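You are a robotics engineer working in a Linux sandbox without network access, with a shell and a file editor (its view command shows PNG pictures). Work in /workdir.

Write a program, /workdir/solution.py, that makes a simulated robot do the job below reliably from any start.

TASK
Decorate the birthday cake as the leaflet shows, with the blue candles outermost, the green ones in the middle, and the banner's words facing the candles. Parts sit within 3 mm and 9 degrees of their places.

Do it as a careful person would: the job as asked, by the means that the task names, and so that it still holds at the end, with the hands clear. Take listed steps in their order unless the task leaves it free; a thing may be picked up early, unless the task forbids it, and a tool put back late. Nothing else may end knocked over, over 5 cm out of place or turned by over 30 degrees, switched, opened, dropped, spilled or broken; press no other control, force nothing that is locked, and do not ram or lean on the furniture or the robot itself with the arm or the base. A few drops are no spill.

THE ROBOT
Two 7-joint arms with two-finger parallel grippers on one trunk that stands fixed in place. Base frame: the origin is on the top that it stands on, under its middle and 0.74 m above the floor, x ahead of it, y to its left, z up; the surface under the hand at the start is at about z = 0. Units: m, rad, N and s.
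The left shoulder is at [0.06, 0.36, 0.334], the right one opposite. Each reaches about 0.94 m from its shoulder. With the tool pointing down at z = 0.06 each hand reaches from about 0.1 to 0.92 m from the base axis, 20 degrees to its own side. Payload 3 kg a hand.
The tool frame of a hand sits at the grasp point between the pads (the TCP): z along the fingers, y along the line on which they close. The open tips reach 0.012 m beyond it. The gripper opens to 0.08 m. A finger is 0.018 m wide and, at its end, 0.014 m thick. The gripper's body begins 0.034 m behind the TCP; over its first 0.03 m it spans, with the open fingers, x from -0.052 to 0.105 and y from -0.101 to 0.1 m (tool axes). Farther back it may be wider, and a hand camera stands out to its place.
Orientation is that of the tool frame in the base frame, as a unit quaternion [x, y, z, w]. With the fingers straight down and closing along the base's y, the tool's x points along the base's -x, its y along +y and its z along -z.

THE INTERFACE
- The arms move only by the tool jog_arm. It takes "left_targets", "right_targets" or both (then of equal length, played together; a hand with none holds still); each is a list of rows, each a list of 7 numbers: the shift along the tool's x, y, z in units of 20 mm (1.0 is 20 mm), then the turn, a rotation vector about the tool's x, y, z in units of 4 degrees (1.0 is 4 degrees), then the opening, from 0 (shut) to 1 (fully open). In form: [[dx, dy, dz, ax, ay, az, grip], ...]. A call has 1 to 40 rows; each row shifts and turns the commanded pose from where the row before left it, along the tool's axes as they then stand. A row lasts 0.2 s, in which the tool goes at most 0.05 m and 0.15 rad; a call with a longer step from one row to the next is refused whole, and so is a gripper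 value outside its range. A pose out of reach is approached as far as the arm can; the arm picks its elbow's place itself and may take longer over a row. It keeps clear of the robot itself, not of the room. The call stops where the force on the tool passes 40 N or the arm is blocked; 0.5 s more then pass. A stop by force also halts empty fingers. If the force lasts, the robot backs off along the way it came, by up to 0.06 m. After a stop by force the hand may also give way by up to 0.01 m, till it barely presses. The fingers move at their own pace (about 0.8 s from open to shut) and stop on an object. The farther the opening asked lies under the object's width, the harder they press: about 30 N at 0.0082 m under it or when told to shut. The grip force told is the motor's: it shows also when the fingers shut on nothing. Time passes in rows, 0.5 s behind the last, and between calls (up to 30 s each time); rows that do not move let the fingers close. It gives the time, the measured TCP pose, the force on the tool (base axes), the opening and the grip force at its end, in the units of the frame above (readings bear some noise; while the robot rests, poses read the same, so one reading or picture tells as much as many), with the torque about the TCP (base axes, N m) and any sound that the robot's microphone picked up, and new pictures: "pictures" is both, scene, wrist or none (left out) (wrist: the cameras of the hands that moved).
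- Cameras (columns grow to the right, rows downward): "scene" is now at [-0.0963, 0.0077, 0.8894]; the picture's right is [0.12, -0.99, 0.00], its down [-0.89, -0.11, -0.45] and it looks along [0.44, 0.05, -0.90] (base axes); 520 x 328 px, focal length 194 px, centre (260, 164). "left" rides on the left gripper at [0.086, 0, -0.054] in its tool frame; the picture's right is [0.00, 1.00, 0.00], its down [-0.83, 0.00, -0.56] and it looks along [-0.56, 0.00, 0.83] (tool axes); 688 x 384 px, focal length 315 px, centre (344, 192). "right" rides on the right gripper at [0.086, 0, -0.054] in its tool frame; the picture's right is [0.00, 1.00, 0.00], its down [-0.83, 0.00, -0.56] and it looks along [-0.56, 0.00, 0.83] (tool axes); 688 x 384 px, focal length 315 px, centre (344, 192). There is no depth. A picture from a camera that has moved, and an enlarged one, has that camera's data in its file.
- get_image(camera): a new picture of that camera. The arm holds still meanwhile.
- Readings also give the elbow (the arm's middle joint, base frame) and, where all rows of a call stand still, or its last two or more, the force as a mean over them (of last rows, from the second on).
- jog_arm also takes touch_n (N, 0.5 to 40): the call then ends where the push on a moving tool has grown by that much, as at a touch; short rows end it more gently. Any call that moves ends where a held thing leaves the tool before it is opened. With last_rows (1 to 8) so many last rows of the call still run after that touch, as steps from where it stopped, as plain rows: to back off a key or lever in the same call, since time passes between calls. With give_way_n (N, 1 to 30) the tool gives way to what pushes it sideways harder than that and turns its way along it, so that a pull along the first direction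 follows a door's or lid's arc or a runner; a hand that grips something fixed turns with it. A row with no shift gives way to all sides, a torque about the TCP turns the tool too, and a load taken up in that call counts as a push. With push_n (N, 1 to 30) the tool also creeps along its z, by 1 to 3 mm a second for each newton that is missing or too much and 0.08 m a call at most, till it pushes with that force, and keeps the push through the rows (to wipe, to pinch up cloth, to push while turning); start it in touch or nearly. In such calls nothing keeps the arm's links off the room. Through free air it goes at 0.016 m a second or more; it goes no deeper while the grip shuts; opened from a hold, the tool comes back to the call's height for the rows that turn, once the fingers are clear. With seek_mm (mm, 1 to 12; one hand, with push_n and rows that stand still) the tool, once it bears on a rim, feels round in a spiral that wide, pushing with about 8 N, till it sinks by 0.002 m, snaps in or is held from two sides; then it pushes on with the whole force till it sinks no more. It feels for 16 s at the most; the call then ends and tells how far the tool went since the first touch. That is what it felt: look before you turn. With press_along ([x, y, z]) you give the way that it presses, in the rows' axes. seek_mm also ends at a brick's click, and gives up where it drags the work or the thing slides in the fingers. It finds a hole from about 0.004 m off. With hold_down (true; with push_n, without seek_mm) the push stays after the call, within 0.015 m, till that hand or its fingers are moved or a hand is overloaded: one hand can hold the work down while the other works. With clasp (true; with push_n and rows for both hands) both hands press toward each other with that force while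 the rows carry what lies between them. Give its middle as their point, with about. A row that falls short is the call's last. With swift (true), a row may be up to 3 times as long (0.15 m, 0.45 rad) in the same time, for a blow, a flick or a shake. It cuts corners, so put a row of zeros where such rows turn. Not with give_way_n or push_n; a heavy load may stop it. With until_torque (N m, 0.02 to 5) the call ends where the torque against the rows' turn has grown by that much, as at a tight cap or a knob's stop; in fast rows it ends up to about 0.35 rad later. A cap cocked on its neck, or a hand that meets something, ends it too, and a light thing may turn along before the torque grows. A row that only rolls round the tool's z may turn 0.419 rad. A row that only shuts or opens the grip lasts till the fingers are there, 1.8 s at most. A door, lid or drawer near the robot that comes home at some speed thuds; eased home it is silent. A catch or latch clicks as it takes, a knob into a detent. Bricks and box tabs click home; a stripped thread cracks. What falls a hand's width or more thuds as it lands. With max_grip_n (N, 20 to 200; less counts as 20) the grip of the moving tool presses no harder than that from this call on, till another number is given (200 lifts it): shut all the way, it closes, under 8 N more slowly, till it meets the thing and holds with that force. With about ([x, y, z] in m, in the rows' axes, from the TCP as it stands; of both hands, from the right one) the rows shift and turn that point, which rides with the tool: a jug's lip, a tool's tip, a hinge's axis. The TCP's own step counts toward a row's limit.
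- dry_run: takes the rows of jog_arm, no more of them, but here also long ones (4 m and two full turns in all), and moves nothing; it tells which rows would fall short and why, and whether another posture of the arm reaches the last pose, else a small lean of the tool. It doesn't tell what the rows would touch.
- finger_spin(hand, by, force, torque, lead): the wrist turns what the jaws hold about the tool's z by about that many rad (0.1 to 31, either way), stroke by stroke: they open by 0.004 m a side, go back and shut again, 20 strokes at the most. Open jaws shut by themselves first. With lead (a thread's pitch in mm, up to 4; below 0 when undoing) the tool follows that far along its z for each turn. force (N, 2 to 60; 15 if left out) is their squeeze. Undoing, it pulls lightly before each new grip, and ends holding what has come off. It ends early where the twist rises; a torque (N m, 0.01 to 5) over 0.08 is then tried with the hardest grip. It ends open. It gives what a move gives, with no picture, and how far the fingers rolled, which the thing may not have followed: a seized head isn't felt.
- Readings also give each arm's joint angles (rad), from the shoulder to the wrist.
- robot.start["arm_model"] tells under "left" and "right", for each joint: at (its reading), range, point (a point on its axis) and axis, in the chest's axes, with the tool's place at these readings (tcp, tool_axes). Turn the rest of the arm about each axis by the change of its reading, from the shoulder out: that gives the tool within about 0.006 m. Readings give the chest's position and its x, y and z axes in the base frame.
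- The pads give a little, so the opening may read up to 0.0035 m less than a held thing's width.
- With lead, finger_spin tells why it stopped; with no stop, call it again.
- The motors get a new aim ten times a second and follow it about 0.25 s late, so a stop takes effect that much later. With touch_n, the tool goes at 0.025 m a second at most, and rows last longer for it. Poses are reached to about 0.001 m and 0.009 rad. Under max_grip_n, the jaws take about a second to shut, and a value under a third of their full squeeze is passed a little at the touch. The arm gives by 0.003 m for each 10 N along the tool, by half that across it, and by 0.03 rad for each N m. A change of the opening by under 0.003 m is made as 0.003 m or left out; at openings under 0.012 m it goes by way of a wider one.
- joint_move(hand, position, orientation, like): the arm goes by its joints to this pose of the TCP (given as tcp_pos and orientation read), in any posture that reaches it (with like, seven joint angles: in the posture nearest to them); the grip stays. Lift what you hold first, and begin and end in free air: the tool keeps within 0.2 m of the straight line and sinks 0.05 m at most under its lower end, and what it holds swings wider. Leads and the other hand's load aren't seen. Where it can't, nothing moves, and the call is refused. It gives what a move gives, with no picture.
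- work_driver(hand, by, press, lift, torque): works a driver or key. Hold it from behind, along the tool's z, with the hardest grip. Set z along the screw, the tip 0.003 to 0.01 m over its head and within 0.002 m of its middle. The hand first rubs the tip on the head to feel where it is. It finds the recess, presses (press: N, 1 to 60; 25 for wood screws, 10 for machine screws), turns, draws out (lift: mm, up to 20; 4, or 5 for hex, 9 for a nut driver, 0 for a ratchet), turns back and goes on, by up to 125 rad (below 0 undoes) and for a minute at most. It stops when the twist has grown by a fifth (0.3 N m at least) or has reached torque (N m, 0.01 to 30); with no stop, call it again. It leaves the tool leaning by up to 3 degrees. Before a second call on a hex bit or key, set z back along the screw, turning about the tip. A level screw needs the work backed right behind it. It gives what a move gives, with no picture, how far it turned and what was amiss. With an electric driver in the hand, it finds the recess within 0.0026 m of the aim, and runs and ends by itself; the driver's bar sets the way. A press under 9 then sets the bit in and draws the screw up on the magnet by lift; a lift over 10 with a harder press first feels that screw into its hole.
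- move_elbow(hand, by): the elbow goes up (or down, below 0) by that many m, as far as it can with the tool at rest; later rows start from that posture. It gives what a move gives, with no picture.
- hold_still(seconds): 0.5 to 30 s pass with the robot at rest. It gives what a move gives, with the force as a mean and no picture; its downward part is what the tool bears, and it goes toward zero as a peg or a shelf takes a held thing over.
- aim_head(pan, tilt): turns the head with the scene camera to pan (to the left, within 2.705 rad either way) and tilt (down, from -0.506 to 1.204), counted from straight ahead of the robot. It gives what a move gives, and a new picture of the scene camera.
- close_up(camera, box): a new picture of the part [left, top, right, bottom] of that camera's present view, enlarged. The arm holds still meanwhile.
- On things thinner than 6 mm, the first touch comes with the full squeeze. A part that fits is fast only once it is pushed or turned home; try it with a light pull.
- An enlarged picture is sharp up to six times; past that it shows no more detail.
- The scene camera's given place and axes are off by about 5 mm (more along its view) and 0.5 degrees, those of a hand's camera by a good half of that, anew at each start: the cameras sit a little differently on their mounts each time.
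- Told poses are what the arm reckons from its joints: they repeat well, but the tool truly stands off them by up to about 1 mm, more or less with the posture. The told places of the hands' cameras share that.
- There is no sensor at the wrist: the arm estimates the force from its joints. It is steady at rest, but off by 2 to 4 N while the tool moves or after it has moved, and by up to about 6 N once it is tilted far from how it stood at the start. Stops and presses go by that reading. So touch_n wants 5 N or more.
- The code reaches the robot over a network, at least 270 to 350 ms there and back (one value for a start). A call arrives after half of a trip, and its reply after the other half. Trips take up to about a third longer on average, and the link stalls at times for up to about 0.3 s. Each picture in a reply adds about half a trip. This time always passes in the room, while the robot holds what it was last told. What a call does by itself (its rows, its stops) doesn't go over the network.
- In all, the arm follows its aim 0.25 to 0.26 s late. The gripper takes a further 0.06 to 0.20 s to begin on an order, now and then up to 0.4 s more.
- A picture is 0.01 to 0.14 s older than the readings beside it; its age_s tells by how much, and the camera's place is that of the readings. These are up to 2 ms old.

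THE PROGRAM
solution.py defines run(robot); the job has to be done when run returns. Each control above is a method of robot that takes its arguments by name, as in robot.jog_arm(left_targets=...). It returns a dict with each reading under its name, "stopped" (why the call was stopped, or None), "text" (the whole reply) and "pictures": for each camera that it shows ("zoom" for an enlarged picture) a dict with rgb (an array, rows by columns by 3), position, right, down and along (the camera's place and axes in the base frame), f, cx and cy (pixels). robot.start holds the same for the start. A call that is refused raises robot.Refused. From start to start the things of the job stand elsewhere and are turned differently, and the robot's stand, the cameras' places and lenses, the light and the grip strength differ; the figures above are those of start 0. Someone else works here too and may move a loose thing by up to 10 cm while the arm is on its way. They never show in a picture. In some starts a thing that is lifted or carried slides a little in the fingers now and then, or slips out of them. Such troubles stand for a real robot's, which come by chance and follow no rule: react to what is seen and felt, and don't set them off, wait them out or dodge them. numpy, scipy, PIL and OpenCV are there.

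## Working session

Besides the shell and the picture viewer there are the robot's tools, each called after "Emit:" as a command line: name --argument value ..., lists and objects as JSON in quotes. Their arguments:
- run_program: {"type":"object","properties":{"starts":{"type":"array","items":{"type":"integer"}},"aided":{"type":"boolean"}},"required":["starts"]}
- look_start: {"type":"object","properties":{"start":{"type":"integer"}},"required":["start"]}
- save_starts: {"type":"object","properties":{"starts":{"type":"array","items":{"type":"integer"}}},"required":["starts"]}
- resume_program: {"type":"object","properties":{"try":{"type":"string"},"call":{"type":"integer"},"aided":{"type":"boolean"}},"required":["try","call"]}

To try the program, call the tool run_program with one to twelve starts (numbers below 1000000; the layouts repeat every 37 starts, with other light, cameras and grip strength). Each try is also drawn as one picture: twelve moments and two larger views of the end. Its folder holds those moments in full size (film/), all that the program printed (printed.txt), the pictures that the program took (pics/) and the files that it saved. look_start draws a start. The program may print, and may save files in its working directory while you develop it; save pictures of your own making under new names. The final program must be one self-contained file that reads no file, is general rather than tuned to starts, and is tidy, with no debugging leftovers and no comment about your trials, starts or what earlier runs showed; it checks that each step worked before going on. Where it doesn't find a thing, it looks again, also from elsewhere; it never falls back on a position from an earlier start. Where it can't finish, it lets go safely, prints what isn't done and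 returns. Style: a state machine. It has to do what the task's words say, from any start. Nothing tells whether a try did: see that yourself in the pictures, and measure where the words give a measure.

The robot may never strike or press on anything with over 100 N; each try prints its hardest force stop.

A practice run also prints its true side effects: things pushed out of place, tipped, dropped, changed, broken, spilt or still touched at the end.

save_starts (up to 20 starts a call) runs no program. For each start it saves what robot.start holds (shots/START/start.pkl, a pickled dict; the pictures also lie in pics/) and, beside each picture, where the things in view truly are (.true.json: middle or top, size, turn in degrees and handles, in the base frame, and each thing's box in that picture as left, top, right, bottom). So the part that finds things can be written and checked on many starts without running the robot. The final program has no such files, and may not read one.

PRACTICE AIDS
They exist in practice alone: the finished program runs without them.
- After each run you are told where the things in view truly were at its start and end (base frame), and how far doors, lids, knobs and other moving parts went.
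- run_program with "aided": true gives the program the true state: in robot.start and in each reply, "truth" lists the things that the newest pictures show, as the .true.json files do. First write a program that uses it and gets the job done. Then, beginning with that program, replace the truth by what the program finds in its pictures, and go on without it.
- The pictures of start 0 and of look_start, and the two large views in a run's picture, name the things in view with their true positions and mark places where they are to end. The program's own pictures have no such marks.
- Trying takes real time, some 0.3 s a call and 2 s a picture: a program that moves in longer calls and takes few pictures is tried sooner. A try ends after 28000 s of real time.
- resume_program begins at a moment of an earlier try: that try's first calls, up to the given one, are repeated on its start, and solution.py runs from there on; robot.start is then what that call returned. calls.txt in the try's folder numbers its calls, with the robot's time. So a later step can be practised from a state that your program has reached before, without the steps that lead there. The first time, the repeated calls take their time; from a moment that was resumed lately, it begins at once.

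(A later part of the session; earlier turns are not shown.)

```bash
cd /workdir; cat src/d_body.py src/e_fit.py
```

```text
# ---------------------------------------------------------------- cameras and motion

CAMERA_MOUNT = Pose((0.086, 0, -0.054), np.array([[0, -0.8267, -0.5627], [1, 0, 0], [0, -0.5627, 0.8267]]))
PICTURE_SIZE = np.array([688, 384])
FOCAL_LENGTH = 315
EDGE_BINS = 12
# Colours as the logarithms of red over green and of green over blue.
COLOURS = {"grey": (0, 0), "cream": (0.06, 0.15), "wood": (0.19, 0.35), "brown": (0.53, 0.6),
           "pink": (0.55, -0.14), "red": (1.25, -0.3), "yellow": (0.25, 0.9), "teal": (-0.45, 0.04),
           "blue": (-0.4, -0.27), "green": (-0.35, 0.6)}


class View:
    """A picture with the camera that took it, and what stood in its way."""

    def __init__(self, pose, f, centre, rgb=None):
        self.pose, self.f, self.centre, self.rgb = pose, f, np.asarray(centre, float), rgb
        self.size = PICTURE_SIZE if rgb is None else np.array(rgb.shape[1::-1])
        self.doubt = 0.8 * MM  # how far the picture may lie off
        self.in_way = []  # the robot's own parts that may hide things
        self.screens = []  # things that may hide others
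        self.cast = 0.0  # the colour that grey takes on

    def without(self, *things):
        """The same view, for finding these things themselves."""
        view = copy(self)
        view.screens = [screen for screen in self.screens if screen not in things]
        return view

    def project(self, points):
        local = (points - self.pose.p) @ self.pose.R
        return self.centre + self.f * local[..., :2] / np.maximum(local[..., 2:], 1e-3)

    def rays(self, pixels):
        flat = (np.asarray(pixels, float) - self.centre) / self.f
        return unit(np.concatenate([flat, np.ones_like(flat[..., :1])], -1) @ self.pose.R.T)

    def on_level(self, pixels, height):
        """Where the rays through pixels meet a level plane."""
        rays = self.rays(pixels)
        return self.pose.p + rays * ((height - self.pose.p[2]) / np.minimum(rays[..., 2], -1e-3))[..., None]

    def scale_at(self, point):
        """Pixels to the metre."""
        return self.f / max((point - self.pose.p) @ self.pose.z, 0.02)

    def contains(self, pixels, border=0):
        return ((pixels >= border) & (pixels <= self.size - 1 - border)).all(-1)

    def shows(self, points, margin=0.8 * MM):
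        seen = self.contains(self.project(points), 2)
        seen[seen] = in_sight(self.in_way + self.screens, points[seen], self.pose.p, margin)
        return seen

    def sample(self, image, pixels):
        if not len(pixels):
            return np.zeros(0)
        flat = np.asarray(pixels, np.float32).reshape(len(pixels), -1, 2)
        values = cv2.remap(image, flat, None, cv2.INTER_LINEAR, borderMode=cv2.BORDER_REPLICATE)
        return values.reshape(pixels.shape[:-1] + image.shape[2:])

    @cached_property
    def logs(self):
        return np.log(cv2.GaussianBlur(self.rgb.astype(np.float32), (0, 0), 0.7 + self.f / 2000) + 6)

    @property
    def chroma(self):
        return self.logs[..., :2] - self.logs[..., 1:]

    @cached_property
    def colour_numbers(self):
        chroma = self.chroma - self.cast
        return np.uint8(np.argmin([norm(chroma - np.float32(colour)) for colour in COLOURS.values()], axis=0))

    def mask(self, colour):
        """Where the picture shows a colour. White is grey that is brighter than what lies round it."""
        if colour == "light":
            return self.logs[..., 1]
        if colour != "white":
            return np.float32(self.colour_numbers == list(COLOURS).index(colour))
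        reach = 2 * int(9 * self.f / FOCAL_LENGTH) + 1
        above = cv2.morphologyEx(self.logs[..., 2], cv2.MORPH_TOPHAT, np.ones((reach, reach)))
        ground = cv2.blur(cv2.morphologyEx(self.logs[..., 2], cv2.MORPH_CLOSE, np.ones((5, 5))), (3 * reach, 3 * reach))
        return self.mask("grey") * (above > 0.3) * (self.logs[..., 2] > ground + 0.1)

    @cached_property
    def tensor(self):
        """The squared colour gradient (xx, xy, yy), in units of the picture's grain."""
        r, g, b = np.moveaxis(np.sqrt(self.rgb.astype(np.float32) + 10), -1, 0)
        tensor = 0
        for channel in (r + g + b, r - g, r + g - 2 * b):
            smooth = cv2.GaussianBlur(channel, (0, 0), 1.3)
            gx, gy = cv2.Sobel(smooth, -1, 1, 0), cv2.Sobel(smooth, -1, 0, 1)
            grain = max(1.48 * np.median(np.abs([gx[::3, ::3], gy[::3, ::3]])), 0.02)
            tensor = tensor + np.stack([gx * gx, gx * gy, gy * gy], -1) / np.float32(grain ** 2)
        return tensor

    @cached_property
    def edge_distance(self):
        """For each bin of directions, the distance in pixels to the nearest edge that runs that way."""
        xx, xy, yy = np.moveaxis(self.tensor, -1, 0)
        angle = np.arctan2(2 * xy, xx - yy) / 2
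        strength = 10 * np.sqrt((xx + yy + np.hypot(xx - yy, 2 * xy)) / 2)
        edges = cv2.Canny(np.int16(strength * np.cos(angle)), np.int16(strength * np.sin(angle)),
                          38, 65, L2gradient=True) > 0
        edges &= strength > 1.2 * cv2.GaussianBlur(strength, (0, 0), 3) + 15
        apart = np.abs(wrap(2 * angle[edges] - circle(EDGE_BINS)[:, None])) / 2
        clear = np.ones((EDGE_BINS,) + edges.shape, np.uint8)
        clear[:, edges] = apart > 15 * DEG
        return np.array([np.minimum(cv2.distanceTransform(c, cv2.DIST_L2, 3), 255) for c in clear], np.uint8)


def in_sight(screens, points, eye, margin):
    """Which of the straight lines from the eye to the points pass all screens."""
    seen = np.ones(len(points), bool)
    for screen in screens:
        seen[seen] = ~screen.hides(points[seen], eye, margin)
    return seen


def as_list(values):
    return [float(v) for v in values]


class Body:
    """The robot's controls, and what is known of its state."""

    def __init__(self, robot):
        self.robot = robot
        self.tool, self.q, self.opening, self.force = {}, {}, {}, {}
        self.read(robot.start)
        self.aim = dict(self.tool)  # the commanded poses
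        self.grip = dict(self.opening)  # the commanded openings
        self.mount_error = {hand: Pose() for hand in HANDS}
        self.cast = {hand: 0.0 for hand in HANDS}

    def read(self, reply):
        for hand in HANDS:
            if hand + "_tcp_pos" in reply:
                axes = Rotation.from_quat(reply[hand + "_orientation"]).as_matrix()
                self.tool[hand] = Pose(reply[hand + "_tcp_pos"], axes)
                self.q[hand] = np.array(reply[hand + "_joint angles"])
                self.opening[hand] = round(reply[hand + "_opening"], 4)
                self.force[hand] = np.array(reply[hand + "_contact_force"])

    def jog(self, hand, *targets, speed=0.2, opening=None, **options):
        """Moves along straight lines through the targets. Returns why it stopped early, or None."""
        if opening is not None:
            self.grip[hand] = opening
        grip = float(np.clip(self.grip[hand] / FULL_OPENING, 0, 1))
        poses = [self.aim[hand]]
        for target in targets or poses[:1]:
            distance, angle = poses[-1].gap_to(target)
            count = int(max(distance / min(0.2 * speed, 0.048), angle / 0.12)) + 1
            line = poses[-1].toward(target, np.arange(1, count + 1) / count)
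            poses += [line[i] for i in range(count)]
        steps = [a.inverse() @ b for a, b in zip(poses, poses[1:])]
        rows = [as_list([*s.p / 0.02, *rotation_vector(s.R) / (4 * DEG), grip]) for s in steps]
        for first in range(0, len(rows), 40):
            reply = self.robot.jog_arm(**{hand + "_targets": rows[first:first + 40]}, **options)
            self.read(reply)
            self.aim[hand] = poses[min(first + 40, len(rows))]
            if reply["stopped"]:
                self.aim[hand] = self.tool[hand]
                return reply["stopped"]
        return None

    def joint_move(self, hand, q, splits=3):
        """Goes straight to a posture; a move that is refused as a whole is made in pieces."""
        target = tool_pose(hand, q)
        try:
            reply = self.robot.joint_move(hand=hand, position=as_list(target.p), like=as_list(q),
                                          orientation=as_list(Rotation.from_matrix(target.R).as_quat()))
        except self.robot.Refused as refusal:
            if not splits:
                raise Trouble(f"the {hand} arm refused a move: {refusal}") from refusal
            for piece in ((self.q[hand] + q) / 2, q):
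                self.joint_move(hand, piece, splits - 1)
            return
        self.read(reply)
        self.aim[hand] = self.tool[hand] if reply["stopped"] else target
        if reply["stopped"]:
            raise Trouble(f"the {hand} arm was stopped on its way: {reply['stopped']}")

    def view_from(self, hand, picture):
        """The picture's own axes are fresher than the last reading; its place is taken from that reading."""
        axes = np.stack([picture["right"], picture["down"], picture["along"]], -1)
        self.tool[hand] = Pose(self.tool[hand].p, Rotation.from_matrix(axes).as_matrix() @ CAMERA_MOUNT.R.T)
        centre = np.array([picture["cx"], picture["cy"]]) - 0.5
        view = View(self.camera(hand), picture["f"], centre, picture["rgb"])
        view.cast = self.cast[hand]
        return view

    def camera(self, hand):
        return self.tool[hand] @ CAMERA_MOUNT @ self.mount_error[hand]

    def picture(self, hand, box=None):
        if box is None:
            return self.view_from(hand, self.robot.get_image(camera=hand)["pictures"][hand])
        reply = self.robot.close_up(camera=hand, box=[int(round(v)) for v in box])
        return self.view_from(hand, reply["pictures"]["zoom"])

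    def close_up(self, hand, points, margin):
        """An enlarged picture of the hand's camera that takes in the points and a margin round them."""
        view, size = View(self.camera(hand), FOCAL_LENGTH, PICTURE_SIZE / 2), PICTURE_SIZE
        points = np.atleast_2d(points)
        pixels = view.project(points)
        low, high = pixels.min(0), pixels.max(0)
        share = ((high - low + 2 * margin * view.scale_at(points.mean(0))) / size).max()
        half = np.clip(share, 1 / 6, 1) * size / 2
        middle = np.clip((low + high) / 2, half, size - half)
        return self.picture(hand, [*(middle - half), *(middle + half)])


def view_poses(target, eyes, rng, spread=0.7):
    """Tool poses that put the hand's camera at the eyes, with the target somewhere in its clear field."""
    count = len(eyes)
    ray = unit(np.stack([rng.uniform(-0.9, 0.9, count) * spread, rng.uniform(-0.6, 0.3, count) * spread,
                         np.ones(count)], -1))
    sight = unit(target - eyes)
    axes = turn(sight, rng.uniform(-np.pi, np.pi, count)) @ swing(ray, sight)
    return Pose(eyes, axes) @ CAMERA_MOUNT.inverse()


# ---------------------------------------------------------------- shapes, and finding them in pictures

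class Solid:
    """A convex piece. Its slack tells how far the real outline may stray from it."""

    def __init__(self, corners, slack=0.0):
        self.corners, self.slack = MM * np.asarray(corners, float), MM * slack
        self.hull = ConvexHull(self.corners)
        self.planes = np.unique(self.hull.equations.round(7), axis=0)
        self.middle = self.corners.mean(0)
        self.radius = norm(self.corners - self.middle).max()

    def edge_samples(self, step):
        """Points on the edges, with their direction, the two faces' normals and the length they stand for."""
        face, k = grid(np.arange(len(self.hull.simplices)), np.arange(3))
        other = self.hull.neighbors[face, k]
        first, second = self.hull.equations[face, :3], self.hull.equations[other, :3]
        start, end = (self.corners[self.hull.simplices[face, (k + i) % 3]] for i in (1, 2))
        counts = np.ceil(norm(end - start) / step).astype(int) * (face < other) * (dot(first, second) < 0.9999)
        edge = np.repeat(np.arange(len(face)), counts)
        share = (np.arange(len(edge)) - (np.cumsum(counts) - counts)[edge] + 0.5) / counts[edge]
        run = (end - start)[edge]
        return start[edge] + share[:, None] * run, unit(run), first[edge], second[edge], norm(run) / counts[edge]

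    def depths(self, points):
        return points @ self.planes[:, :3].T + self.planes[:, 3]

    def hides(self, points, eye, margin):
        sight = unit(points - eye)
        hidden = norm(np.cross(self.middle - eye, sight)) < self.radius + 2 * abs(margin)
        here, there = self.depths(points[hidden]) - margin, self.depths(eye) - margin
        share = here / (here - there + 1e-12)
        enter, leave = np.where(there < here, share, 0), np.where(there < here, 1, share)
        hidden[hidden] = enter.max(1, initial=0) < leave.min(1, initial=1)
        return hidden


def lathe(*profile, at=(0, 0), slack=0.0, sides=24):
    """A round piece from pairs of radius and height, in millimetres."""
    rings = [radius * heading(circle(sides)) + (*at, height) for radius, height in profile]
    return Solid(np.concatenate(rings), slack)


def block(low, high, slack=0.0):
    return Solid(np.stack(grid(*zip(low, high)), -1), slack)


@dataclass
class Outline:
    """The visible outline of a shape in one view, as points in the shape's frame."""
    points: np.ndarray
    normals: np.ndarray  # in the picture
    lengths: np.ndarray  # in the picture, in millimetres at the shape
    slack: np.ndarray


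class Shape:
    def __init__(self, *solids, step=MM):
        self.solids, self.step = solids, step
        self.corners = np.concatenate([solid.corners for solid in solids])
        self.middle = (self.corners.min(0) + self.corners.max(0)) / 2
        self.radius = norm(self.corners - self.middle).max()

    @cached_property
    def edges(self):
        pieces = []
        for solid in self.solids:
            samples = solid.edge_samples(self.step)
            free = np.all([(other.depths(samples[0]).max(1) > 0.1 * MM) | (other is solid)
                           for other in self.solids], axis=0)
            pieces.append([column[free] for column in samples] + [np.full(free.sum(), solid.slack)])
        return [np.concatenate(column) for column in zip(*pieces)]

    @cached_property
    def centroid(self):
        return np.average([s.middle for s in self.solids], axis=0, weights=[s.hull.volume for s in self.solids])

    @cached_property
    def balls(self):
        """Small balls all over the edges, to keep clear of."""
        points = np.concatenate([self.corners, self.edges[0]])
        _, first = np.unique(np.rint(points / 0.0065), axis=0, return_index=True)
        return with_radius(points[first], 1.2 * MM)

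    def hides(self, points, eye, margin):
        hidden = norm(np.cross(self.middle - eye, unit(points - eye))) < self.radius + 2 * abs(margin)
        if hidden.any():
            hidden[hidden] = np.any([solid.hides(points[hidden], eye, margin) for solid in self.solids], axis=0)
        return hidden

    def outline(self, pose, view):
        points, runs, first, second, lengths, slack = self.edges
        eye = pose.inverse().at(*view.pose.p)
        keep = np.nonzero(dot(first, points - eye) * dot(second, points - eye) < 0)[0]
        keep = keep[~self.hides(points[keep], eye, -0.1 * MM)]
        keep = keep[view.shows(pose.to_world(points[keep]))]
        pixels, ahead = (view.project(pose.to_world(points[keep] + by * runs[keep])) for by in (0, 0.1 * MM))
        seen = norm(ahead - pixels) / (0.1 * MM * view.scale_at(pose.at(*self.middle)))
        normals = unit(ahead - pixels)[:, ::-1] * (1, -1)
        return Outline(points[keep], normals, seen * lengths[keep] / MM, slack[keep])


@dataclass(eq=False)
class Thing:
    shape: Shape
    pose: Pose

    @property
    def middle(self):
        return self.pose.at(*self.shape.middle)

    @property
    def corners(self):
        return self.pose.to_world(self.shape.corners)

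    def hides(self, points, eye, margin):
        return self.shape.hides(self.pose.to_local(points), (eye - self.pose.p) @ self.pose.R, margin)


@dataclass(eq=False)
class Balls:
    """A chain of balls, as a screen."""
    balls: np.ndarray

    def hides(self, points, eye, margin):
        sight, centres = (points - eye)[:, None], self.balls[:, :3] - eye
        share = np.clip(dot(sight, centres) / dot(sight, sight), 0, 1)
        return (norm(share[..., None] * sight - centres) < self.balls[:, 3] + margin).any(-1)


@cache
def hand_shape(opening, boxes=None):
    return Shape(*(block(*box / MM) for box in hand_boxes(opening)[:boxes]))


class Freedom:
    """The ways in which a pose may be off: shifts, and turns about a pivot, each of its usual size."""

    def __init__(self, pivot, shifts=(), turns=()):
        self.pivot = pivot
        self.twists = np.array([[*v, 0, 0, 0] for v in shifts] + [[0, 0, 0, *v] for v in turns])

    def apply(self, pose, amounts):
        twist = amounts @ self.twists
        spin = rotation(twist[..., 3:])
        return Pose(self.pivot + twist[..., :3] + spin @ (pose.p - self.pivot), spin @ pose.R)


CHANCE_SUPPORT = 0.4


@dataclass
class Fit:
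    pose: Pose
    support: list  # for each view, the share of the outline that lies on edges
    seen: list  # for each view, the visible outline's length in millimetres
    shifts: np.ndarray  # for each view, how far the shape lay off in the picture, in pixels
    strain: float  # the distance from the expected pose, in units of the freedom

    @property
    def quality(self):
        return np.dot(self.support, self.seen) / max(sum(self.seen), 1e-6)

    @property
    def evidence(self):
        """Grows with the length of outline that is borne out, and shrinks with what is not."""
        return (self.quality - CHANCE_SUPPORT) * sum(self.seen) - 0.3 * self.strain ** 2


def search_pose(shape, pose, freedom, views, rng, count, blurs=(1.8, 1.3, 0.9, 0.6, 0.45)):
    """The amounts of the freedom, and the shifts of the views, that lay the outline closest to edges."""
    ways = len(freedom.twists)
    middle = pose.at(*shape.middle)
    best = np.zeros((1, ways + 2 * len(views)))
    spread = np.eye(best.shape[1])
    for blur in MM * np.array(blurs):
        trials = best[rng.integers(len(best), size=count)] + rng.normal(size=(count, len(spread))) @ spread
        trials[:len(best)] = best
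        poses = freedom.apply(pose, trials[:, :ways])
        score = -0.8 * dot(trials, trials)
        for i, view in enumerate(views):
            outline, scale = shape.outline(poses[0], view), view.scale_at(middle)
            every = slice(None, None, len(outline.points) // 110 + 1)
            shifts = trials[:, None, ways + 2 * i:ways + 2 * i + 2] * view.doubt * scale
            pixels = np.rint(view.project(poses.to_world(outline.points[every])) + shifts).astype(int)
            u, v = np.moveaxis(np.clip(pixels, 0, view.size - 1), -1, 0)
            bins = np.rint(np.arctan2(*outline.normals[every].T[::-1]) / np.pi * EDGE_BINS).astype(int) % EDGE_BINS
            width = np.maximum(np.hypot(blur, outline.slack[every]) * scale, 1.5)
            near = 1 / (1 + (view.edge_distance[bins, v, u] / width) ** 2)
            score += (near - CHANCE_SUPPORT) @ outline.lengths[every] * every.step
        best = trials[np.argsort(-score)[:count // 40]]
        spread = 0.5 * (best - best.mean(0)) / np.sqrt(len(best))
        spread = np.linalg.cholesky(spread.T @ spread + 0.03 ** 2 * np.eye(best.shape[1])).T
        count = max(count // 2, 600)
    return best[0], score.max()


def edge_offsets(view, pixels, normals, width):
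    """How far along its normal each outline point lies from the likeliest edge; NaN without one."""
    steps = np.arange(-np.ceil(3 * width.max()) - 1, np.ceil(3 * width.max()) + 2)
    tensor = view.sample(view.tensor, pixels[:, None] + steps[:, None] * normals[:, None])
    nx, ny = normals.T[..., None]
    across = np.maximum(tensor[..., 0] * nx * nx + 2 * tensor[..., 1] * nx * ny + tensor[..., 2] * ny * ny, 1e-6)
    strength = np.sqrt(across)
    before, here, after = strength[:, :-2], strength[:, 1:-1], strength[:, 2:]
    is_edge = (here > before) & (here >= after) & (here > 3.8)
    is_edge &= (across > 0.7 * (tensor[..., 0] + tensor[..., 2]))[:, 1:-1]
    offsets = steps[1:-1] + 0.5 * (before - after) / np.minimum(before - 2 * here + after, -1e-6)
    merit = np.where(is_edge, np.log(np.minimum(here, 40)) - 0.5 * (offsets / width[:, None]) ** 2, -np.inf)
    choice = np.arange(len(pixels)), merit.argmax(1)
    return np.where(is_edge[choice], offsets[choice], np.nan)


def fit_pose(shape, pose, freedom, views, rng, count=1200):
    """The pose, within the freedom, at which the shape's outline follows the edges in the views."""
    ways = len(freedom.twists)
    middle = pose.at(*shape.middle)
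    scales = np.array([view.scale_at(middle) for view in views])
    steps = scales * [view.doubt for view in views]
    amounts, _ = search_pose(shape, pose, freedom, views, rng, count)
    for blur in MM * np.array([0.8, 0.6, 0.4, 0.3, 0.2, 0.2]):
        poses = freedom.apply(pose, amounts[:ways] + 1e-3 * np.eye(ways + 1, ways, -1))
        shifts = amounts[ways:].reshape(-1, 2) * steps[:, None]
        normal, pull = np.eye(len(amounts)), -amounts
        support, seen = np.zeros((2, len(views)))
        for i, view in enumerate(views):
            outline = shape.outline(poses[0], view)
            if not len(outline.points):
                continue
            pixels = view.project(poses.to_world(outline.points))
            width = np.maximum(np.hypot(blur, outline.slack) * scales[i], 1.0)
            offsets = edge_offsets(view, pixels[0] + shifts[i], outline.normals, width)
            trust = np.nan_to_num(np.maximum(1 - (offsets / (3 * width)) ** 2, 0) ** 2)
            slopes = np.zeros((len(offsets), len(amounts)))
            slopes[:, :ways] = dot(pixels[1:] - pixels[0], outline.normals).T / 1e-3
            slopes[:, ways + 2 * i:ways + 2 * i + 2] = outline.normals * steps[i]
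            weighted = slopes.T * trust * outline.lengths / ((2 + 12 * outline.slack / MM) * width ** 2)
            normal, pull = normal + weighted @ slopes, pull + weighted @ np.nan_to_num(offsets)
            seen[i] = outline.lengths.sum()
            support[i] = trust @ outline.lengths / seen[i]
        amounts = amounts + np.linalg.solve(normal, pull)
    shifts = amounts[ways:].reshape(-1, 2) * steps[:, None]
    return Fit(freedom.apply(pose, amounts[:ways]), support, seen, shifts, norm(amounts))


def best_fits(shape, seeds, views, rng, most=5):
    """The fits from the likeliest of many seeds, each a pose with its freedom; the best comes first."""
    scores = [search_pose(shape, *seed, views, rng, 600, (1.8, 1.2))[1] for seed in seeds]
    fits = [fit_pose(shape, *seeds[i], views, rng) for i in np.argsort(scores)[::-1][:most]]
    return sorted(fits, key=lambda fit: -fit.evidence)


@dataclass
class Pattern:
    """Pairs of points on a thing that stands flat: the first of each shows more of the colour."""
    colour: str
    on: np.ndarray
    off: np.ndarray

    def scores(self, poses, views):
        total, count = np.zeros((2, len(poses.p), len(self.on)), np.float32)
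        points = poses.to_world(np.concatenate([self.on, self.off]))
        for view in views:
            pixels = view.project(points)
            on, off = np.split(np.where(view.contains(pixels), view.sample(view.mask(self.colour), pixels), np.nan), 2, 1)
            contrast = np.clip((on - off) / 0.3, -1, 1)
            total, count = total + np.nan_to_num(contrast), count + np.isfinite(contrast)
        return (total / np.maximum(count, 1)).mean(-1)

    def matches(self, views, places, rng, most=1, spread=(0.008, 0.008, 0.08), apart=0.15):
        """The best poses near the places (rows of x, y and yaw), each with its score of at most 1."""
        scores = np.concatenate([self.scores(flat_pose(*rows.T), views)
                                 for rows in np.array_split(places, len(places) // 4000 + 1)])
        found = []
        for _ in range(most):
            best = places[scores.argmax()]
            scores[norm(places[:, :2] - best[:2]) < apart] = -1
            for size in (1, 0.6, 0.35, 0.2):
                trials = best + size * np.array(spread) * rng.normal(size=(300, 3))
                results = self.scores(flat_pose(*trials.T), views)
                best = trials[np.argsort(-results)[:6]].mean(0)
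            found.append((flat_pose(*best), results.max()))
        return found


def border_pattern(colour, points, inward, widths):
    """The pattern of a border, from points on it and the directions to its coloured side."""
    step = MM * np.resize(widths, len(points))[:, None] * inward
    return Pattern(colour, points + step, points - step)


def polygon_border(corners, count):
    """Points along the sides of a polygon (millimetres, counter-clockwise from above), and the inward directions."""
    corners = MM * np.array(corners, float)
    runs = np.diff(corners, axis=0)
    side, share = grid(np.arange(len(runs)), np.linspace(0.08, 0.92, count))
    facing = unit(np.cross(runs[0], runs[1]))
    return corners[side] + share[:, None] * runs[side], unit(np.cross(facing, runs[side]))


def pad_quarter(side, across, along):
    """One quarter of an open finger's pad, between its crossed grooves."""
    rim = [(8.75, 4.25), (8.15, 6.5), (6.5, 8.15), (4.25, 8.75)] if along > 0 else [(8.75, 8.75)]
    return Solid([(across * x, side * y, 3.25 + along * z) for y, groove in ((40, 2.1), (42, 0), (46, 0))
                  for x, z in rim + [(groove, 8.75), (groove, groove), (8.75, groove)]])


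OPEN_PADS = Shape(*map(pad_quarter, *grid((1, -1), (1, -1), (1, -1))), step=0.5 * MM)


def calibrate_camera(body, hand, rng):
    """Finds how a hand's camera sits on its mount, from the pads of its open fingers."""
    views = [body.picture(hand, box) for box in ((140, 260, 260, 384), (428, 260, 548, 384))]
    for view in views:
        view.pose, view.doubt = CAMERA_MOUNT, 0.0
    freedom = Freedom(CAMERA_MOUNT.p, MM * (CAMERA_MOUNT.R * (1.8, 1.8, 4)).T, [0.25 * DEG * CAMERA_MOUNT.z])
    fit = fit_pose(OPEN_PADS, Pose(), freedom, views, rng, 3000)
    body.mount_error[hand] = CAMERA_MOUNT.inverse() @ fit.pose.inverse() @ CAMERA_MOUNT
    return fit.quality > 0.45
```

```bash
cd /workdir; cat src/f_kit.py src/g_table.py
```

```text
# ---------------------------------------------------------------- the kit

# Parts have their origin at the lower end and their z along the axis. Sizes are in millimetres.
SPIKE = lathe((0.4, 0), (2, 3.6), (2, 22.5))
ROSE_SHAPE = Shape(SPIKE, lathe((11.4, 22), (13.4, 28), (13.6, 34), (9.5, 39), (5, 41.5), slack=0.8))
HOLDER_SHAPE = Shape(SPIKE, lathe((8, 22), (10.6, 24.4), (10.6, 25), slack=0.5), lathe((7, 24.5), (7, 37)))
POST_SHAPE = Shape(lathe((1.5, 0), (3, 3), (3, 147), (1.5, 150)), lathe((6, 112), (6, 117)))
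CANDLE_SHAPE = Shape(lathe((3, 0), (4, 1.5), (4, 66), (1.5, 69), slack=0.1), lathe((0.4, 68), (0.4, 74), sides=6))


def star_ray(angle):
    rim = [(radius * np.sin(angle + by), 21 + radius * np.cos(angle + by))
           for radius, by in ((0, 0), (7.6, -36 * DEG), (17, 0), (7.6, 36 * DEG))]
    return Solid([(x, y, z) for x, z in rim for y in (-3, 3)])


STAR_SHAPE = Shape(lathe((6, 0), (6, 10)), *map(star_ray, circle(5)))
BANNER_SHAPE = Shape(block((-50, -1.5, 0), (50, 1.5, 28)), block((-55, -1.5, 13), (55, 1.5, 25)),
                     *(lathe((7, 13), (7, 25), at=(x, 0)) for x in (-60, 60)))

PAD_MIDDLE = 3.25 * MM
FINGER_PLAY = 5 * MM  # between an opened finger and the part
LEANS = DEG * np.array([0, 22, -22, 45, -45, 66, -66, 90, -90, 114, -114, 135, -135, 158, -158, 180])


@dataclass(eq=False)
class Hold:
    """A way to hold a part: the tool's pose in the part's frame."""
    tool: Pose
    width: float
    cost: float

    @property
    def opening(self):
        return round(max(self.width + 2 * FINGER_PLAY, 0.016), 4)


def holds_on(width, height, leans=LEANS, depths=(0,), cost=0.0, clear=0, x=0, closing=np.eye(3)):
    """Holds whose pads centre on the height, or with clear (+1, -1) stay just above or below it."""
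    holds = []
    for lean, depth in zip(*grid(leans, depths)):
        axes = closing @ turn(EY, lean) @ TOOL_DOWN
        extent = 6 + 4.25 * (abs(np.sin(lean)) + abs(np.cos(lean))) - clear * depth * np.cos(lean)
        point = MM * np.array([x, 0, height + clear * extent])
        holds.append(Hold(Pose(point - (PAD_MIDDLE + depth * MM) * axes[:, 2], axes), width * MM, cost + 0.15 * depth))
    return holds


@dataclass(eq=False)
class Kind:
    name: str
    shape: Shape
    colour: str
    turns: int  # in so many turns about its axis it looks the same
    mouth: float  # the height on the part at which it begins to enter its seat
    sink: float  # how far it goes in from there
    drop: float  # how far above its place it is let go
    rests: np.ndarray  # the ways it can lie about
    offered: list  # holds, some of which may not fit

    @property
    def is_round(self):
        return self.turns > 2

    @cached_property
    def holds(self):
        """The holds at which the hand clears the part, shut and on its way in."""
        points = np.concatenate([self.shape.corners, self.shape.edges[0][::3]])
        return [hold for hold in self.offered
                if hand_distance(hold.tool.to_local(points), hold.width + 2 * MM).min() > 0.3 * MM
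                and all(hand_distance(hold.tool.to_local(points) + back * UP, hold.opening).min() > MM
                        for back in (0, 0.015, 0.03))]

    @cached_property
    def spins(self):
        return Pose(R=turn(UP, circle(self.turns)))


TILTS = turn(EY, DEG * np.array([10, 40, 68, 90, 109, 143, 175]))
LEVEL = turn(EY, DEG * np.array([90]))
FLAT = turn(EX, DEG * np.array([90, -90]))
ACROSS, HALF_TURN = turn(UP, np.pi / 2), turn(UP, np.pi)
SPIKE_HOLDS = holds_on(4, 22, LEANS[5:], clear=-1)

ROSE = Kind("rose", ROSE_SHAPE, "red", 24, 0, 22 * MM, 3 * MM, TILTS,
            holds_on(28, 35, LEANS[:9]) + SPIKE_HOLDS)
HOLDER = Kind("candle holder", HOLDER_SHAPE, "white", 24, 0, 22 * MM, 2.5 * MM, TILTS,
              holds_on(14, 25, LEANS[:9], (0, 3), clear=1) + SPIKE_HOLDS)
POST = Kind("post", POST_SHAPE, "yellow", 24, 0, 40 * MM, 3 * MM, LEVEL,
            holds_on(6, 134, LEANS[:9], (0, 5)) + holds_on(6, 80, LEANS[3:13], (0, 5), cost=0.3))
CANDLE = Kind("candle", CANDLE_SHAPE, "", 24, 0, 10 * MM, 2 * MM, LEVEL,
              holds_on(8, 55, LEANS[:9], (0, 5)) + holds_on(8, 22, LEANS[3:], (0, 5), cost=0.5))
STAR = Kind("star", STAR_SHAPE, "yellow", 2, 0, 10 * MM, 1.5 * MM, FLAT,
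            holds_on(6, 24, LEANS[:9]) + holds_on(12, -3, LEANS[7:9], (0, 4), cost=2, closing=ACROSS))
BANNER = Kind("banner", BANNER_SHAPE, "teal", 1, 13 * MM, 33 * MM, 2 * MM, FLAT,
              [hold for side in (np.eye(3), HALF_TURN) for x in (0, -25, 25)
               for hold in holds_on(3, 19, LEANS[:5], cost=abs(x) / 25, x=x, closing=side)])

# The cake, with x along the banner and y from the candles toward it.
CAKE_TOP = 86.5 * MM
CAKE_SHAPE = Shape(lathe((125, 0), (125, 4), sides=36), lathe((101, 4), (101, 83), sides=36))
BEADS = with_radius(0.096 * heading(circle(72)) + 0.0885 * UP, 0.0062)
ROSE_SPOTS = ((0, -14), (-34, 8), (34, 8))
POST_SPOTS = ((-60, 48), (60, 48))
CANDLE_SPOTS = {(-68.6, -18.4): "blue", (-50.2, -50.2): "yellow", (-18.4, -68.6): "green",
                (18.4, -68.6): "green", (50.2, -50.2): "yellow", (68.6, -18.4): "blue"}
CUP_FLOOR = 37 * MM - CANDLE.sink
POST_TOP = 150 * MM
RING_PATTERN = Pattern("pink", 0.096 * heading(circle(48)) + 0.09 * UP,
                       np.resize([0.086, 0.076], 48)[:, None] * heading(circle(48)) + 0.09 * UP)


def hole(kind, spot=(0, 0)):
    radius = 3.4 if kind is POST else 2.6
    return lathe((radius, -0.5), (radius, -0.45), at=spot, slack=0.15, sides=16)


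# The stand that holds the posts, stars, banner and candles, with the places of these.
STAND_SHAPE = Shape(block((-95, -90, 0), (95, 90, 24), slack=0.5), step=4 * MM)
STOCK = ([(POST, (x, 68, 6)) for x in (-75.5, 75.5)] + [(STAR, (x, 70, 29)) for x in (-28, 28)]
         + [(BANNER, (0, 26, 24))] + [(CANDLE, (x, y, 6)) for x in (-60, 0, 60) for y in (-20, -65)])
PEGS = with_radius(MM * np.array([(x, y, z) for x, y in ((-28, 70), (28, 70), (-60, 26), (60, 26))
                                  for z in (30, 38, 46)]), 0.004)
BOARD_SHAPE = Shape(block((-95, -85, 0), (95, 85, 30), slack=0.5), step=4 * MM)
RACK_SHAPE = Shape(block((-108, -108, 0), (108, 108, 110)))
BOARD_PATTERN = border_pattern("wood", *polygon_border(
    [(-95, -90, 20), (95, -90, 20), (95, 90, 20), (-95, 90, 20), (-95, -90, 20)], 9), (24, 6, 14))
BANNER_PATTERN = Pattern("teal", MM * np.stack(grid(np.arange(-60, 61, 10), [23, 26, 29], [38, 50]), -1),
                         MM * np.stack(grid(np.arange(-60, 61, 10), [-23, -26, -29], [38, 50]), -1))

# A leaflet stands like a tent; x runs from its foot toward its ridge.
LEAFLET_SHAPE = Shape(Solid([(x, y, z) for x, z in ((-96, 0), (96, 265), (200, 0)) for y in (-210, 210)]))
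LEAFLET_PATTERN = border_pattern("light", *polygon_border(
    [(30, 210, 174), (-96, 210, 0), (-96, -210, 0), (30, -210, 174)], 15), (4, 9, 4, 16))
ARM_BASE_SHAPE = Shape(lathe((80, 0), (80, 60), (62, 150)), block((-160, -98, 0), (25, 98, 25)),
                       block((-160, -80, 0), (0, 80, 140)))


# ---------------------------------------------------------------- what is known of the table

BACK_WALL = 0.735
MAST = (-0.1, 0.0, 0.07, 1.0)
ARM_BASES = [Thing(ARM_BASE_SHAPE, Pose(shoulder * (1, 1, 0))) for shoulder in SHOULDER.values()]


@dataclass(eq=False)
class Part(Thing):
    kind: Kind
    colour: str
    base: Thing = None  # the stand or the cake that it stands in
    views: list = field(default_factory=list)  # of it, as it lies loose
    failures: int = 0


@dataclass(eq=False)
class Seat:
    """A place on the cake, in a hole or on other seats' parts."""
    kind: Kind
    step: int
    spot: tuple
    colour: str
    on: tuple = ()
    part: Part = None
    failures: int = 0

    def __str__(self):
        return f"the {self.colour} {self.kind.name} at {self.spot} mm"


def leaflet_seats():
    roses = [Seat(ROSE, 1, spot, ROSE.colour) for spot in ROSE_SPOTS]
    posts = [Seat(POST, 2, spot, POST.colour) for spot in POST_SPOTS]
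    banner = Seat(BANNER, 3, (0, POST_SPOTS[0][1]), BANNER.colour, tuple(posts))
    stars = [Seat(STAR, 4, post.spot, STAR.colour, (post,)) for post in posts]
    holders = [Seat(HOLDER, 5, spot, HOLDER.colour) for spot in CANDLE_SPOTS]
    candles = [Seat(CANDLE, 6, holder.spot, CANDLE_SPOTS[holder.spot], (holder,)) for holder in holders]
    return [*roses, *posts, banner, *stars, *holders, *candles]


def places(xs, ys, step, yaws=(0.0,)):
    return np.stack(grid(np.arange(*xs, step), np.arange(*ys, step), np.asarray(yaws)), -1)


def flat_freedom(thing, shift, spin):
    return Freedom(thing.pose.p, [shift * EX, shift * EY, 0.5 * MM * UP], [spin * UP])


def part_freedom(kind, pose, shift, rise, tilt, spin=None, pivot=None):
    """Shifts over the table and upward, tilts of the axis and, unless the part is round, turns about it."""
    turns = [tilt * pose.x, tilt * pose.y] + ([] if kind.is_round else [(spin or tilt) * pose.z])
    pivot = pose.at(*kind.shape.centroid) if pivot is None else pivot
    return Freedom(pivot, [shift * EX, shift * EY, rise * UP], turns)


def mouths_of(marks):
    return np.array([mark.pose.at(0, 0, mark.shape.corners[:, 2].max()) for mark in marks])


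def clusters(points, area, least_area):
    """The middles of the thickest heaps of points, each of which stands for an area."""
    while len(points):
        some = points[::len(points) // 300 + 1]
        near = norm(some[:, None] - points) < 0.014
        heap = points[near[near.sum(1).argmax()]]
        if len(heap) * area < least_area:
            return
        yield heap.mean(0)
        points = points[norm(points - heap.mean(0)) > 0.022]


class Table:
    def __init__(self, rng):
        self.rng = rng
        self.cake = self.stand = None
        self.boards, self.leaflets, self.clutter, self.parts = [], [], [], []
        self.seats = leaflet_seats()

    @property
    def blocks(self):
        return [thing for thing in (self.stand, *self.boards, *self.clutter) if thing]

    @property
    def right_wall(self):
        return min(self.stand.pose.p[1] - 0.25, -0.52) if self.stand else -0.52

    def space(self, without=()):
        space = Space(np.array([-0.5, self.right_wall, 0]), np.array([BACK_WALL, 1.3, 1.4]), [MAST])
        for base in ARM_BASES:
            space.drums.append((*base.pose.p[:2], 0.08, 0.2))
            space.boxes.append((base.pose, np.array([-0.16, -0.098, 0]), np.array([0.025, 0.098, 0.025])))
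        if not (self.cake and self.stand and self.leaflets):
            space.boxes += [(Pose(), np.array([x, -2, 0]), np.array([1, 2, top])) for x, top in ((0.4, 0.28), (0.1, 0.2))]
            return space
        space.drums += [(*self.cake.pose.p[:2], 0.101, CAKE_TOP), (*self.cake.pose.p[:2], 0.127, 0.006),
                        (*self.cake.pose.p[:2], 0.109, 0.017)]
        space.boxes += [(thing.pose, thing.shape.corners.min(0), thing.shape.corners.max(0)) for thing in self.blocks]
        for leaflet in self.leaflets:
            slope = leaflet.pose @ Pose(-0.096 * EX, turn(EY, 36 * DEG))
            space.boxes.append((slope, np.array([-0.008, -0.217, -0.006]), np.array([0.25, 0.217, 0.335])))
        space.balls = np.concatenate([moved_balls(self.cake.pose, BEADS), moved_balls(self.stand.pose, PEGS)] + [
            moved_balls(part.pose, part.shape.balls) for part in self.parts if part not in without])
        return space

    def screens(self, without=()):
        things = [self.cake, *self.blocks, *self.leaflets, *ARM_BASES, *self.parts]
        beads = [Balls(moved_balls(self.cake.pose, BEADS))] if self.cake else []
        return [thing for thing in things if thing and thing not in without] + beads

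    def ground(self, points):
        """The height of what a part would lie on."""
        height = np.where(norm(points[..., :2] - self.cake.pose.p[:2]) < 0.098, CAKE_TOP, 0.0)
        for board in (self.stand, *self.boards):
            size = board.shape.corners.max(0)
            height = np.where((np.abs(board.pose.to_local(points)[..., :2]) < size[:2]).all(-1), size[2], height)
        return height

    def on_table(self, points):
        return (box_distance(points, np.array([0.05, self.right_wall, -1]), np.array([BACK_WALL - 0.005, 1.0, 1])) < 0)

    def shift(self, thing, pose):
        """Notes a new pose of the cake or the stand; what stands in it goes along."""
        motion = pose @ thing.pose.inverse()
        for moved in [thing] + [part for part in self.parts if part.base is thing]:
            moved.pose = motion @ moved.pose

    def marks(self, seat):
        """What the seat's part goes into or onto."""
        return [under.part for under in seat.on] or [
            Thing(Shape(hole(seat.kind)), self.cake.pose @ Pose((*MM * np.array(seat.spot), CAKE_TOP)))]

    def seat_pose(self, seat, marks):
        mouths = mouths_of(marks)
        axis = unit(np.mean([mark.pose.z for mark in marks], axis=0) + 0.3 * UP)
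        along = mouths[1] - mouths[0] if len(marks) > 1 else self.cake.pose.x
        across = unit(np.cross(axis, along * (1, 1, 0)))
        axes = np.stack([np.cross(across, axis), across, axis], -1)
        return Pose(mouths.mean(0) - (seat.kind.mouth + seat.kind.sink) * axis, axes)

    def spare_parts(self, kind, colour):
        seated = [seat.part for seat in self.seats]
        return [part for part in self.parts if (part.kind, part.colour) == (kind, colour) and part not in seated]

    def missing(self):
        """The kinds and colours of which fewer parts are known than the cake needs."""
        wanted = [(seat.kind, seat.colour) for seat in self.seats if not seat.part]
        return [sort for sort in dict.fromkeys(wanted) if len(self.spare_parts(*sort)) < wanted.count(sort)]

    # ------------------------------------------------------------ the large things

    def has_moved(self, thing, view):
        """Whether the view shows the cake or a board somewhere else than where it is thought to be."""
        pattern = RING_PATTERN if thing is self.cake else BOARD_PATTERN
        yaws = [0] if thing is self.cake else DEG * np.arange(-40, 41, 10)
        here = np.array([*thing.pose.p[:2], thing.pose.yaw])
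        (pose, score), = pattern.matches([view], here + places((-0.112, 0.113), (-0.112, 0.113), 0.007, yaws), self.rng)
        (close, stay), = pattern.matches([view], here[None], self.rng, spread=(0.002, 0.002, 0.01))
        return score > stay + 0.12 and norm(pose.p - close.p) > 0.006

    def find_cake(self, views):
        (pose, score), = RING_PATTERN.matches(views, places((0.12, 0.65), (-0.7, 0.7), 0.007), self.rng,
                                              spread=(0.004, 0.004, 0))
        return pose.p if score > 0.4 else None

    def fit_cake(self, centre, views):
        """Finds how the cake is turned, from its open holes and from the parts that stand in the others."""
        solids = []
        for seat in self.seats:
            if seat.part:
                pose = self.cake.pose.inverse() @ seat.part.pose
                solids += [Solid(pose.to_world(s.corners) / MM, 0.5) for s in seat.part.shape.solids]
            elif not seat.on:
                solids.append(Solid(hole(seat.kind, seat.spot).corners / MM + CAKE_TOP / MM * UP, 0.3))
        freedom = Freedom(centre, [2.5 * MM * EX, 2.5 * MM * EY], [5 * DEG * UP])
        seeds = [(Pose(centre, turn(UP, yaw)), freedom) for yaw in circle(30)]
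        fit = best_fits(Shape(*solids), seeds, views, self.rng, 4)[0]
        if fit.quality < 0.5:
            return False
        if self.cake:
            self.shift(self.cake, fit.pose)
        self.cake = self.cake or Thing(CAKE_SHAPE, fit.pose)
        return True

    def find_boards(self, views):
        """Tells the wooden boards apart: the stand has the banner on it, a bare one is low, others may be high."""
        found = BOARD_PATTERN.matches(views, places((0.12, 0.65), (-0.8, 1.05), 0.016, DEG * np.arange(0, 90, 10)),
                                      self.rng, 3)
        turned = [pose @ Pose(R=turn(UP, circle(4))) for pose, score in found if score > 0.35]
        if not turned:
            return
        poses = join(turned)
        if self.stand:
            distance, angle = poses.gap_to(self.stand.pose)
            if distance.min() < 0.13:
                self.shift(self.stand, poses[np.argmin(distance + 0.01 * angle)])
        elif (banners := BANNER_PATTERN.scores(poses, views)).max() > 0.06:
            self.stand = Thing(STAND_SHAPE, poses[banners.argmax()])
            self.parts += [Part(kind.shape, self.stand.pose @ Pose(MM * np.array(at)), kind, kind.colour, self.stand)
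                           for kind, at in STOCK]
        if self.stand:
            self.refit_board(self.stand, views)
            self.boards = [self.other_board(poses, views) for poses in turned
                           if norm(poses.p[0] - self.stand.pose.p) > 0.12]

    def other_board(self, poses, views):
        top = poses[0].to_world(places((-0.07, 0.071), (-0.07, 0.071), 0.005) + 0.03 * UP)
        wood = [view.sample(view.mask("wood"), view.project(top[view.shows(top)])) for view in views]
        if np.concatenate(wood).mean() < 0.93:
            return Thing(RACK_SHAPE, poses[0])
        seeds = [(poses[i], flat_freedom(Thing(BOARD_SHAPE, poses[i]), 3 * MM, 2 * DEG)) for i in (0, 1)]
        return Thing(BOARD_SHAPE, best_fits(BOARD_SHAPE, seeds, views, self.rng)[0].pose)

    def refit_board(self, board, views):
        views = [view.without(board) for view in views]
        fit = fit_pose(board.shape, board.pose, flat_freedom(board, 3 * MM, 1.5 * DEG), views, self.rng)
        if fit.quality > 0.45 and sum(fit.seen) > 150:
            self.shift(board, Pose(fit.pose.p * (1, 1, 0), fit.pose.R))

    def find_leaflets(self, views):
        found = LEAFLET_PATTERN.matches(views, places((0.5, 0.75), (-0.5, 1.25), 0.008, DEG * np.arange(-12, 13, 3)),
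                                        self.rng, 2, (0.005, 0.005, 0.02), apart=0.43)
        self.leaflets = [Thing(LEAFLET_SHAPE, pose) for pose, score in found if score > 0.25]

    def find_clutter(self, views):
        """Flat things of other kits, known by their brown colour."""
        self.clutter = []
        for view in views:
            pixels = np.argwhere(cv2.morphologyEx(view.mask("brown"), cv2.MORPH_OPEN, np.ones((2, 2))))[:, ::-1]
            points = view.on_level(pixels, 0.01)
            points = points[self.on_table(points) & in_sight(view.in_way + self.screens(), points, view.pose.p, 0.006)]
            cells = np.zeros((200, 400), np.uint8)
            cells[tuple((points[:, :2] / 0.005 + (0, 200)).astype(int).clip(0, (199, 399)).T)] = 1
            count, labels = cv2.connectedComponents(cv2.dilate(cells, np.ones((5, 5))))
            for label in range(1, count):
                spots = (np.argwhere(cells & (labels == label)) + (0.5, -199.5)) * 0.005
                (x, y), size, yaw = cv2.minAreaRect(np.float32(spots))
                if len(spots) > 40:
                    half = np.array(size) / 2 / MM + 6
                    self.clutter.append(Thing(Shape(block((*-half, 0), (*half, 35))), flat_pose(x, y, yaw * DEG)))

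    def read_candle_colours(self, view):
        for part in self.parts:
            if part.kind is CANDLE and part.base is self.stand:
                pixels = view.project(part.pose.to_world(places((-0.002, 0.003), (-0.002, 0.003), 0.002)[:, None]
                                                         + np.arange(0.03, 0.066, 0.002)[:, None] * UP))
                shares = {c: view.sample(view.mask(c), pixels).mean() for c in set(CANDLE_SPOTS.values())}
                if max(shares.values()) > 0.1:
                    part.colour = max(shares, key=shares.get)

    # ------------------------------------------------------------ loose parts

    def stray_spots(self, view, colour):
        """Where the view shows the colour on the table with no known thing to account for it."""
        step = int(view.f / FOCAL_LENGTH + 0.3)
        pixels = step * np.argwhere(view.mask(colour)[::step, ::step])[:, ::-1]
        screens = view.in_way + self.screens()
        for level in (0.0, *{board.shape.corners[:, 2].max() for board in (self.stand, *self.boards)}, CAKE_TOP):
            points = view.on_level(pixels, level + 0.005)
            points = points[(self.ground(points) == level) & self.on_table(points)]
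            points = points[in_sight(screens, points, view.pose.p, 0.004)]
            if len(points) and level < 0.1:
                area = (step / view.scale_at(points.mean(0))) ** 2
                yield from clusters(points, area, 60 * MM * MM)

    def grounded(self, shape, pose, view):
        """The pose, moved along the line of sight till the shape rests on what is under it."""
        centre = pose.at(*shape.centroid)
        height = centre[2] - pose.to_world(shape.corners)[:, 2].min() + self.ground(centre[None])[0]
        return pose.shifted(view.on_level(view.project(centre), height) - centre)

    def fit_loose(self, kind, spot, views):
        """Tries all ways in which a part can lie at a spot that the first view showed."""
        level, seeds = self.ground(spot[None])[0], []
        for rest in kind.rests:
            height = level - ((kind.shape.corners - kind.shape.centroid) @ rest.T)[:, 2].min()
            centre = views[0].on_level(views[0].project(spot), height)
            for axes in turn(UP, circle(12)) @ rest:
                pose = Pose(centre - axes @ kind.shape.centroid, axes)
                freedom = part_freedom(kind, pose, 0.15 * kind.shape.radius, 0.8 * MM, 9 * DEG)
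                seeds.append((pose, freedom))
        return best_fits(kind.shape, seeds, views, self.rng, 8)
```

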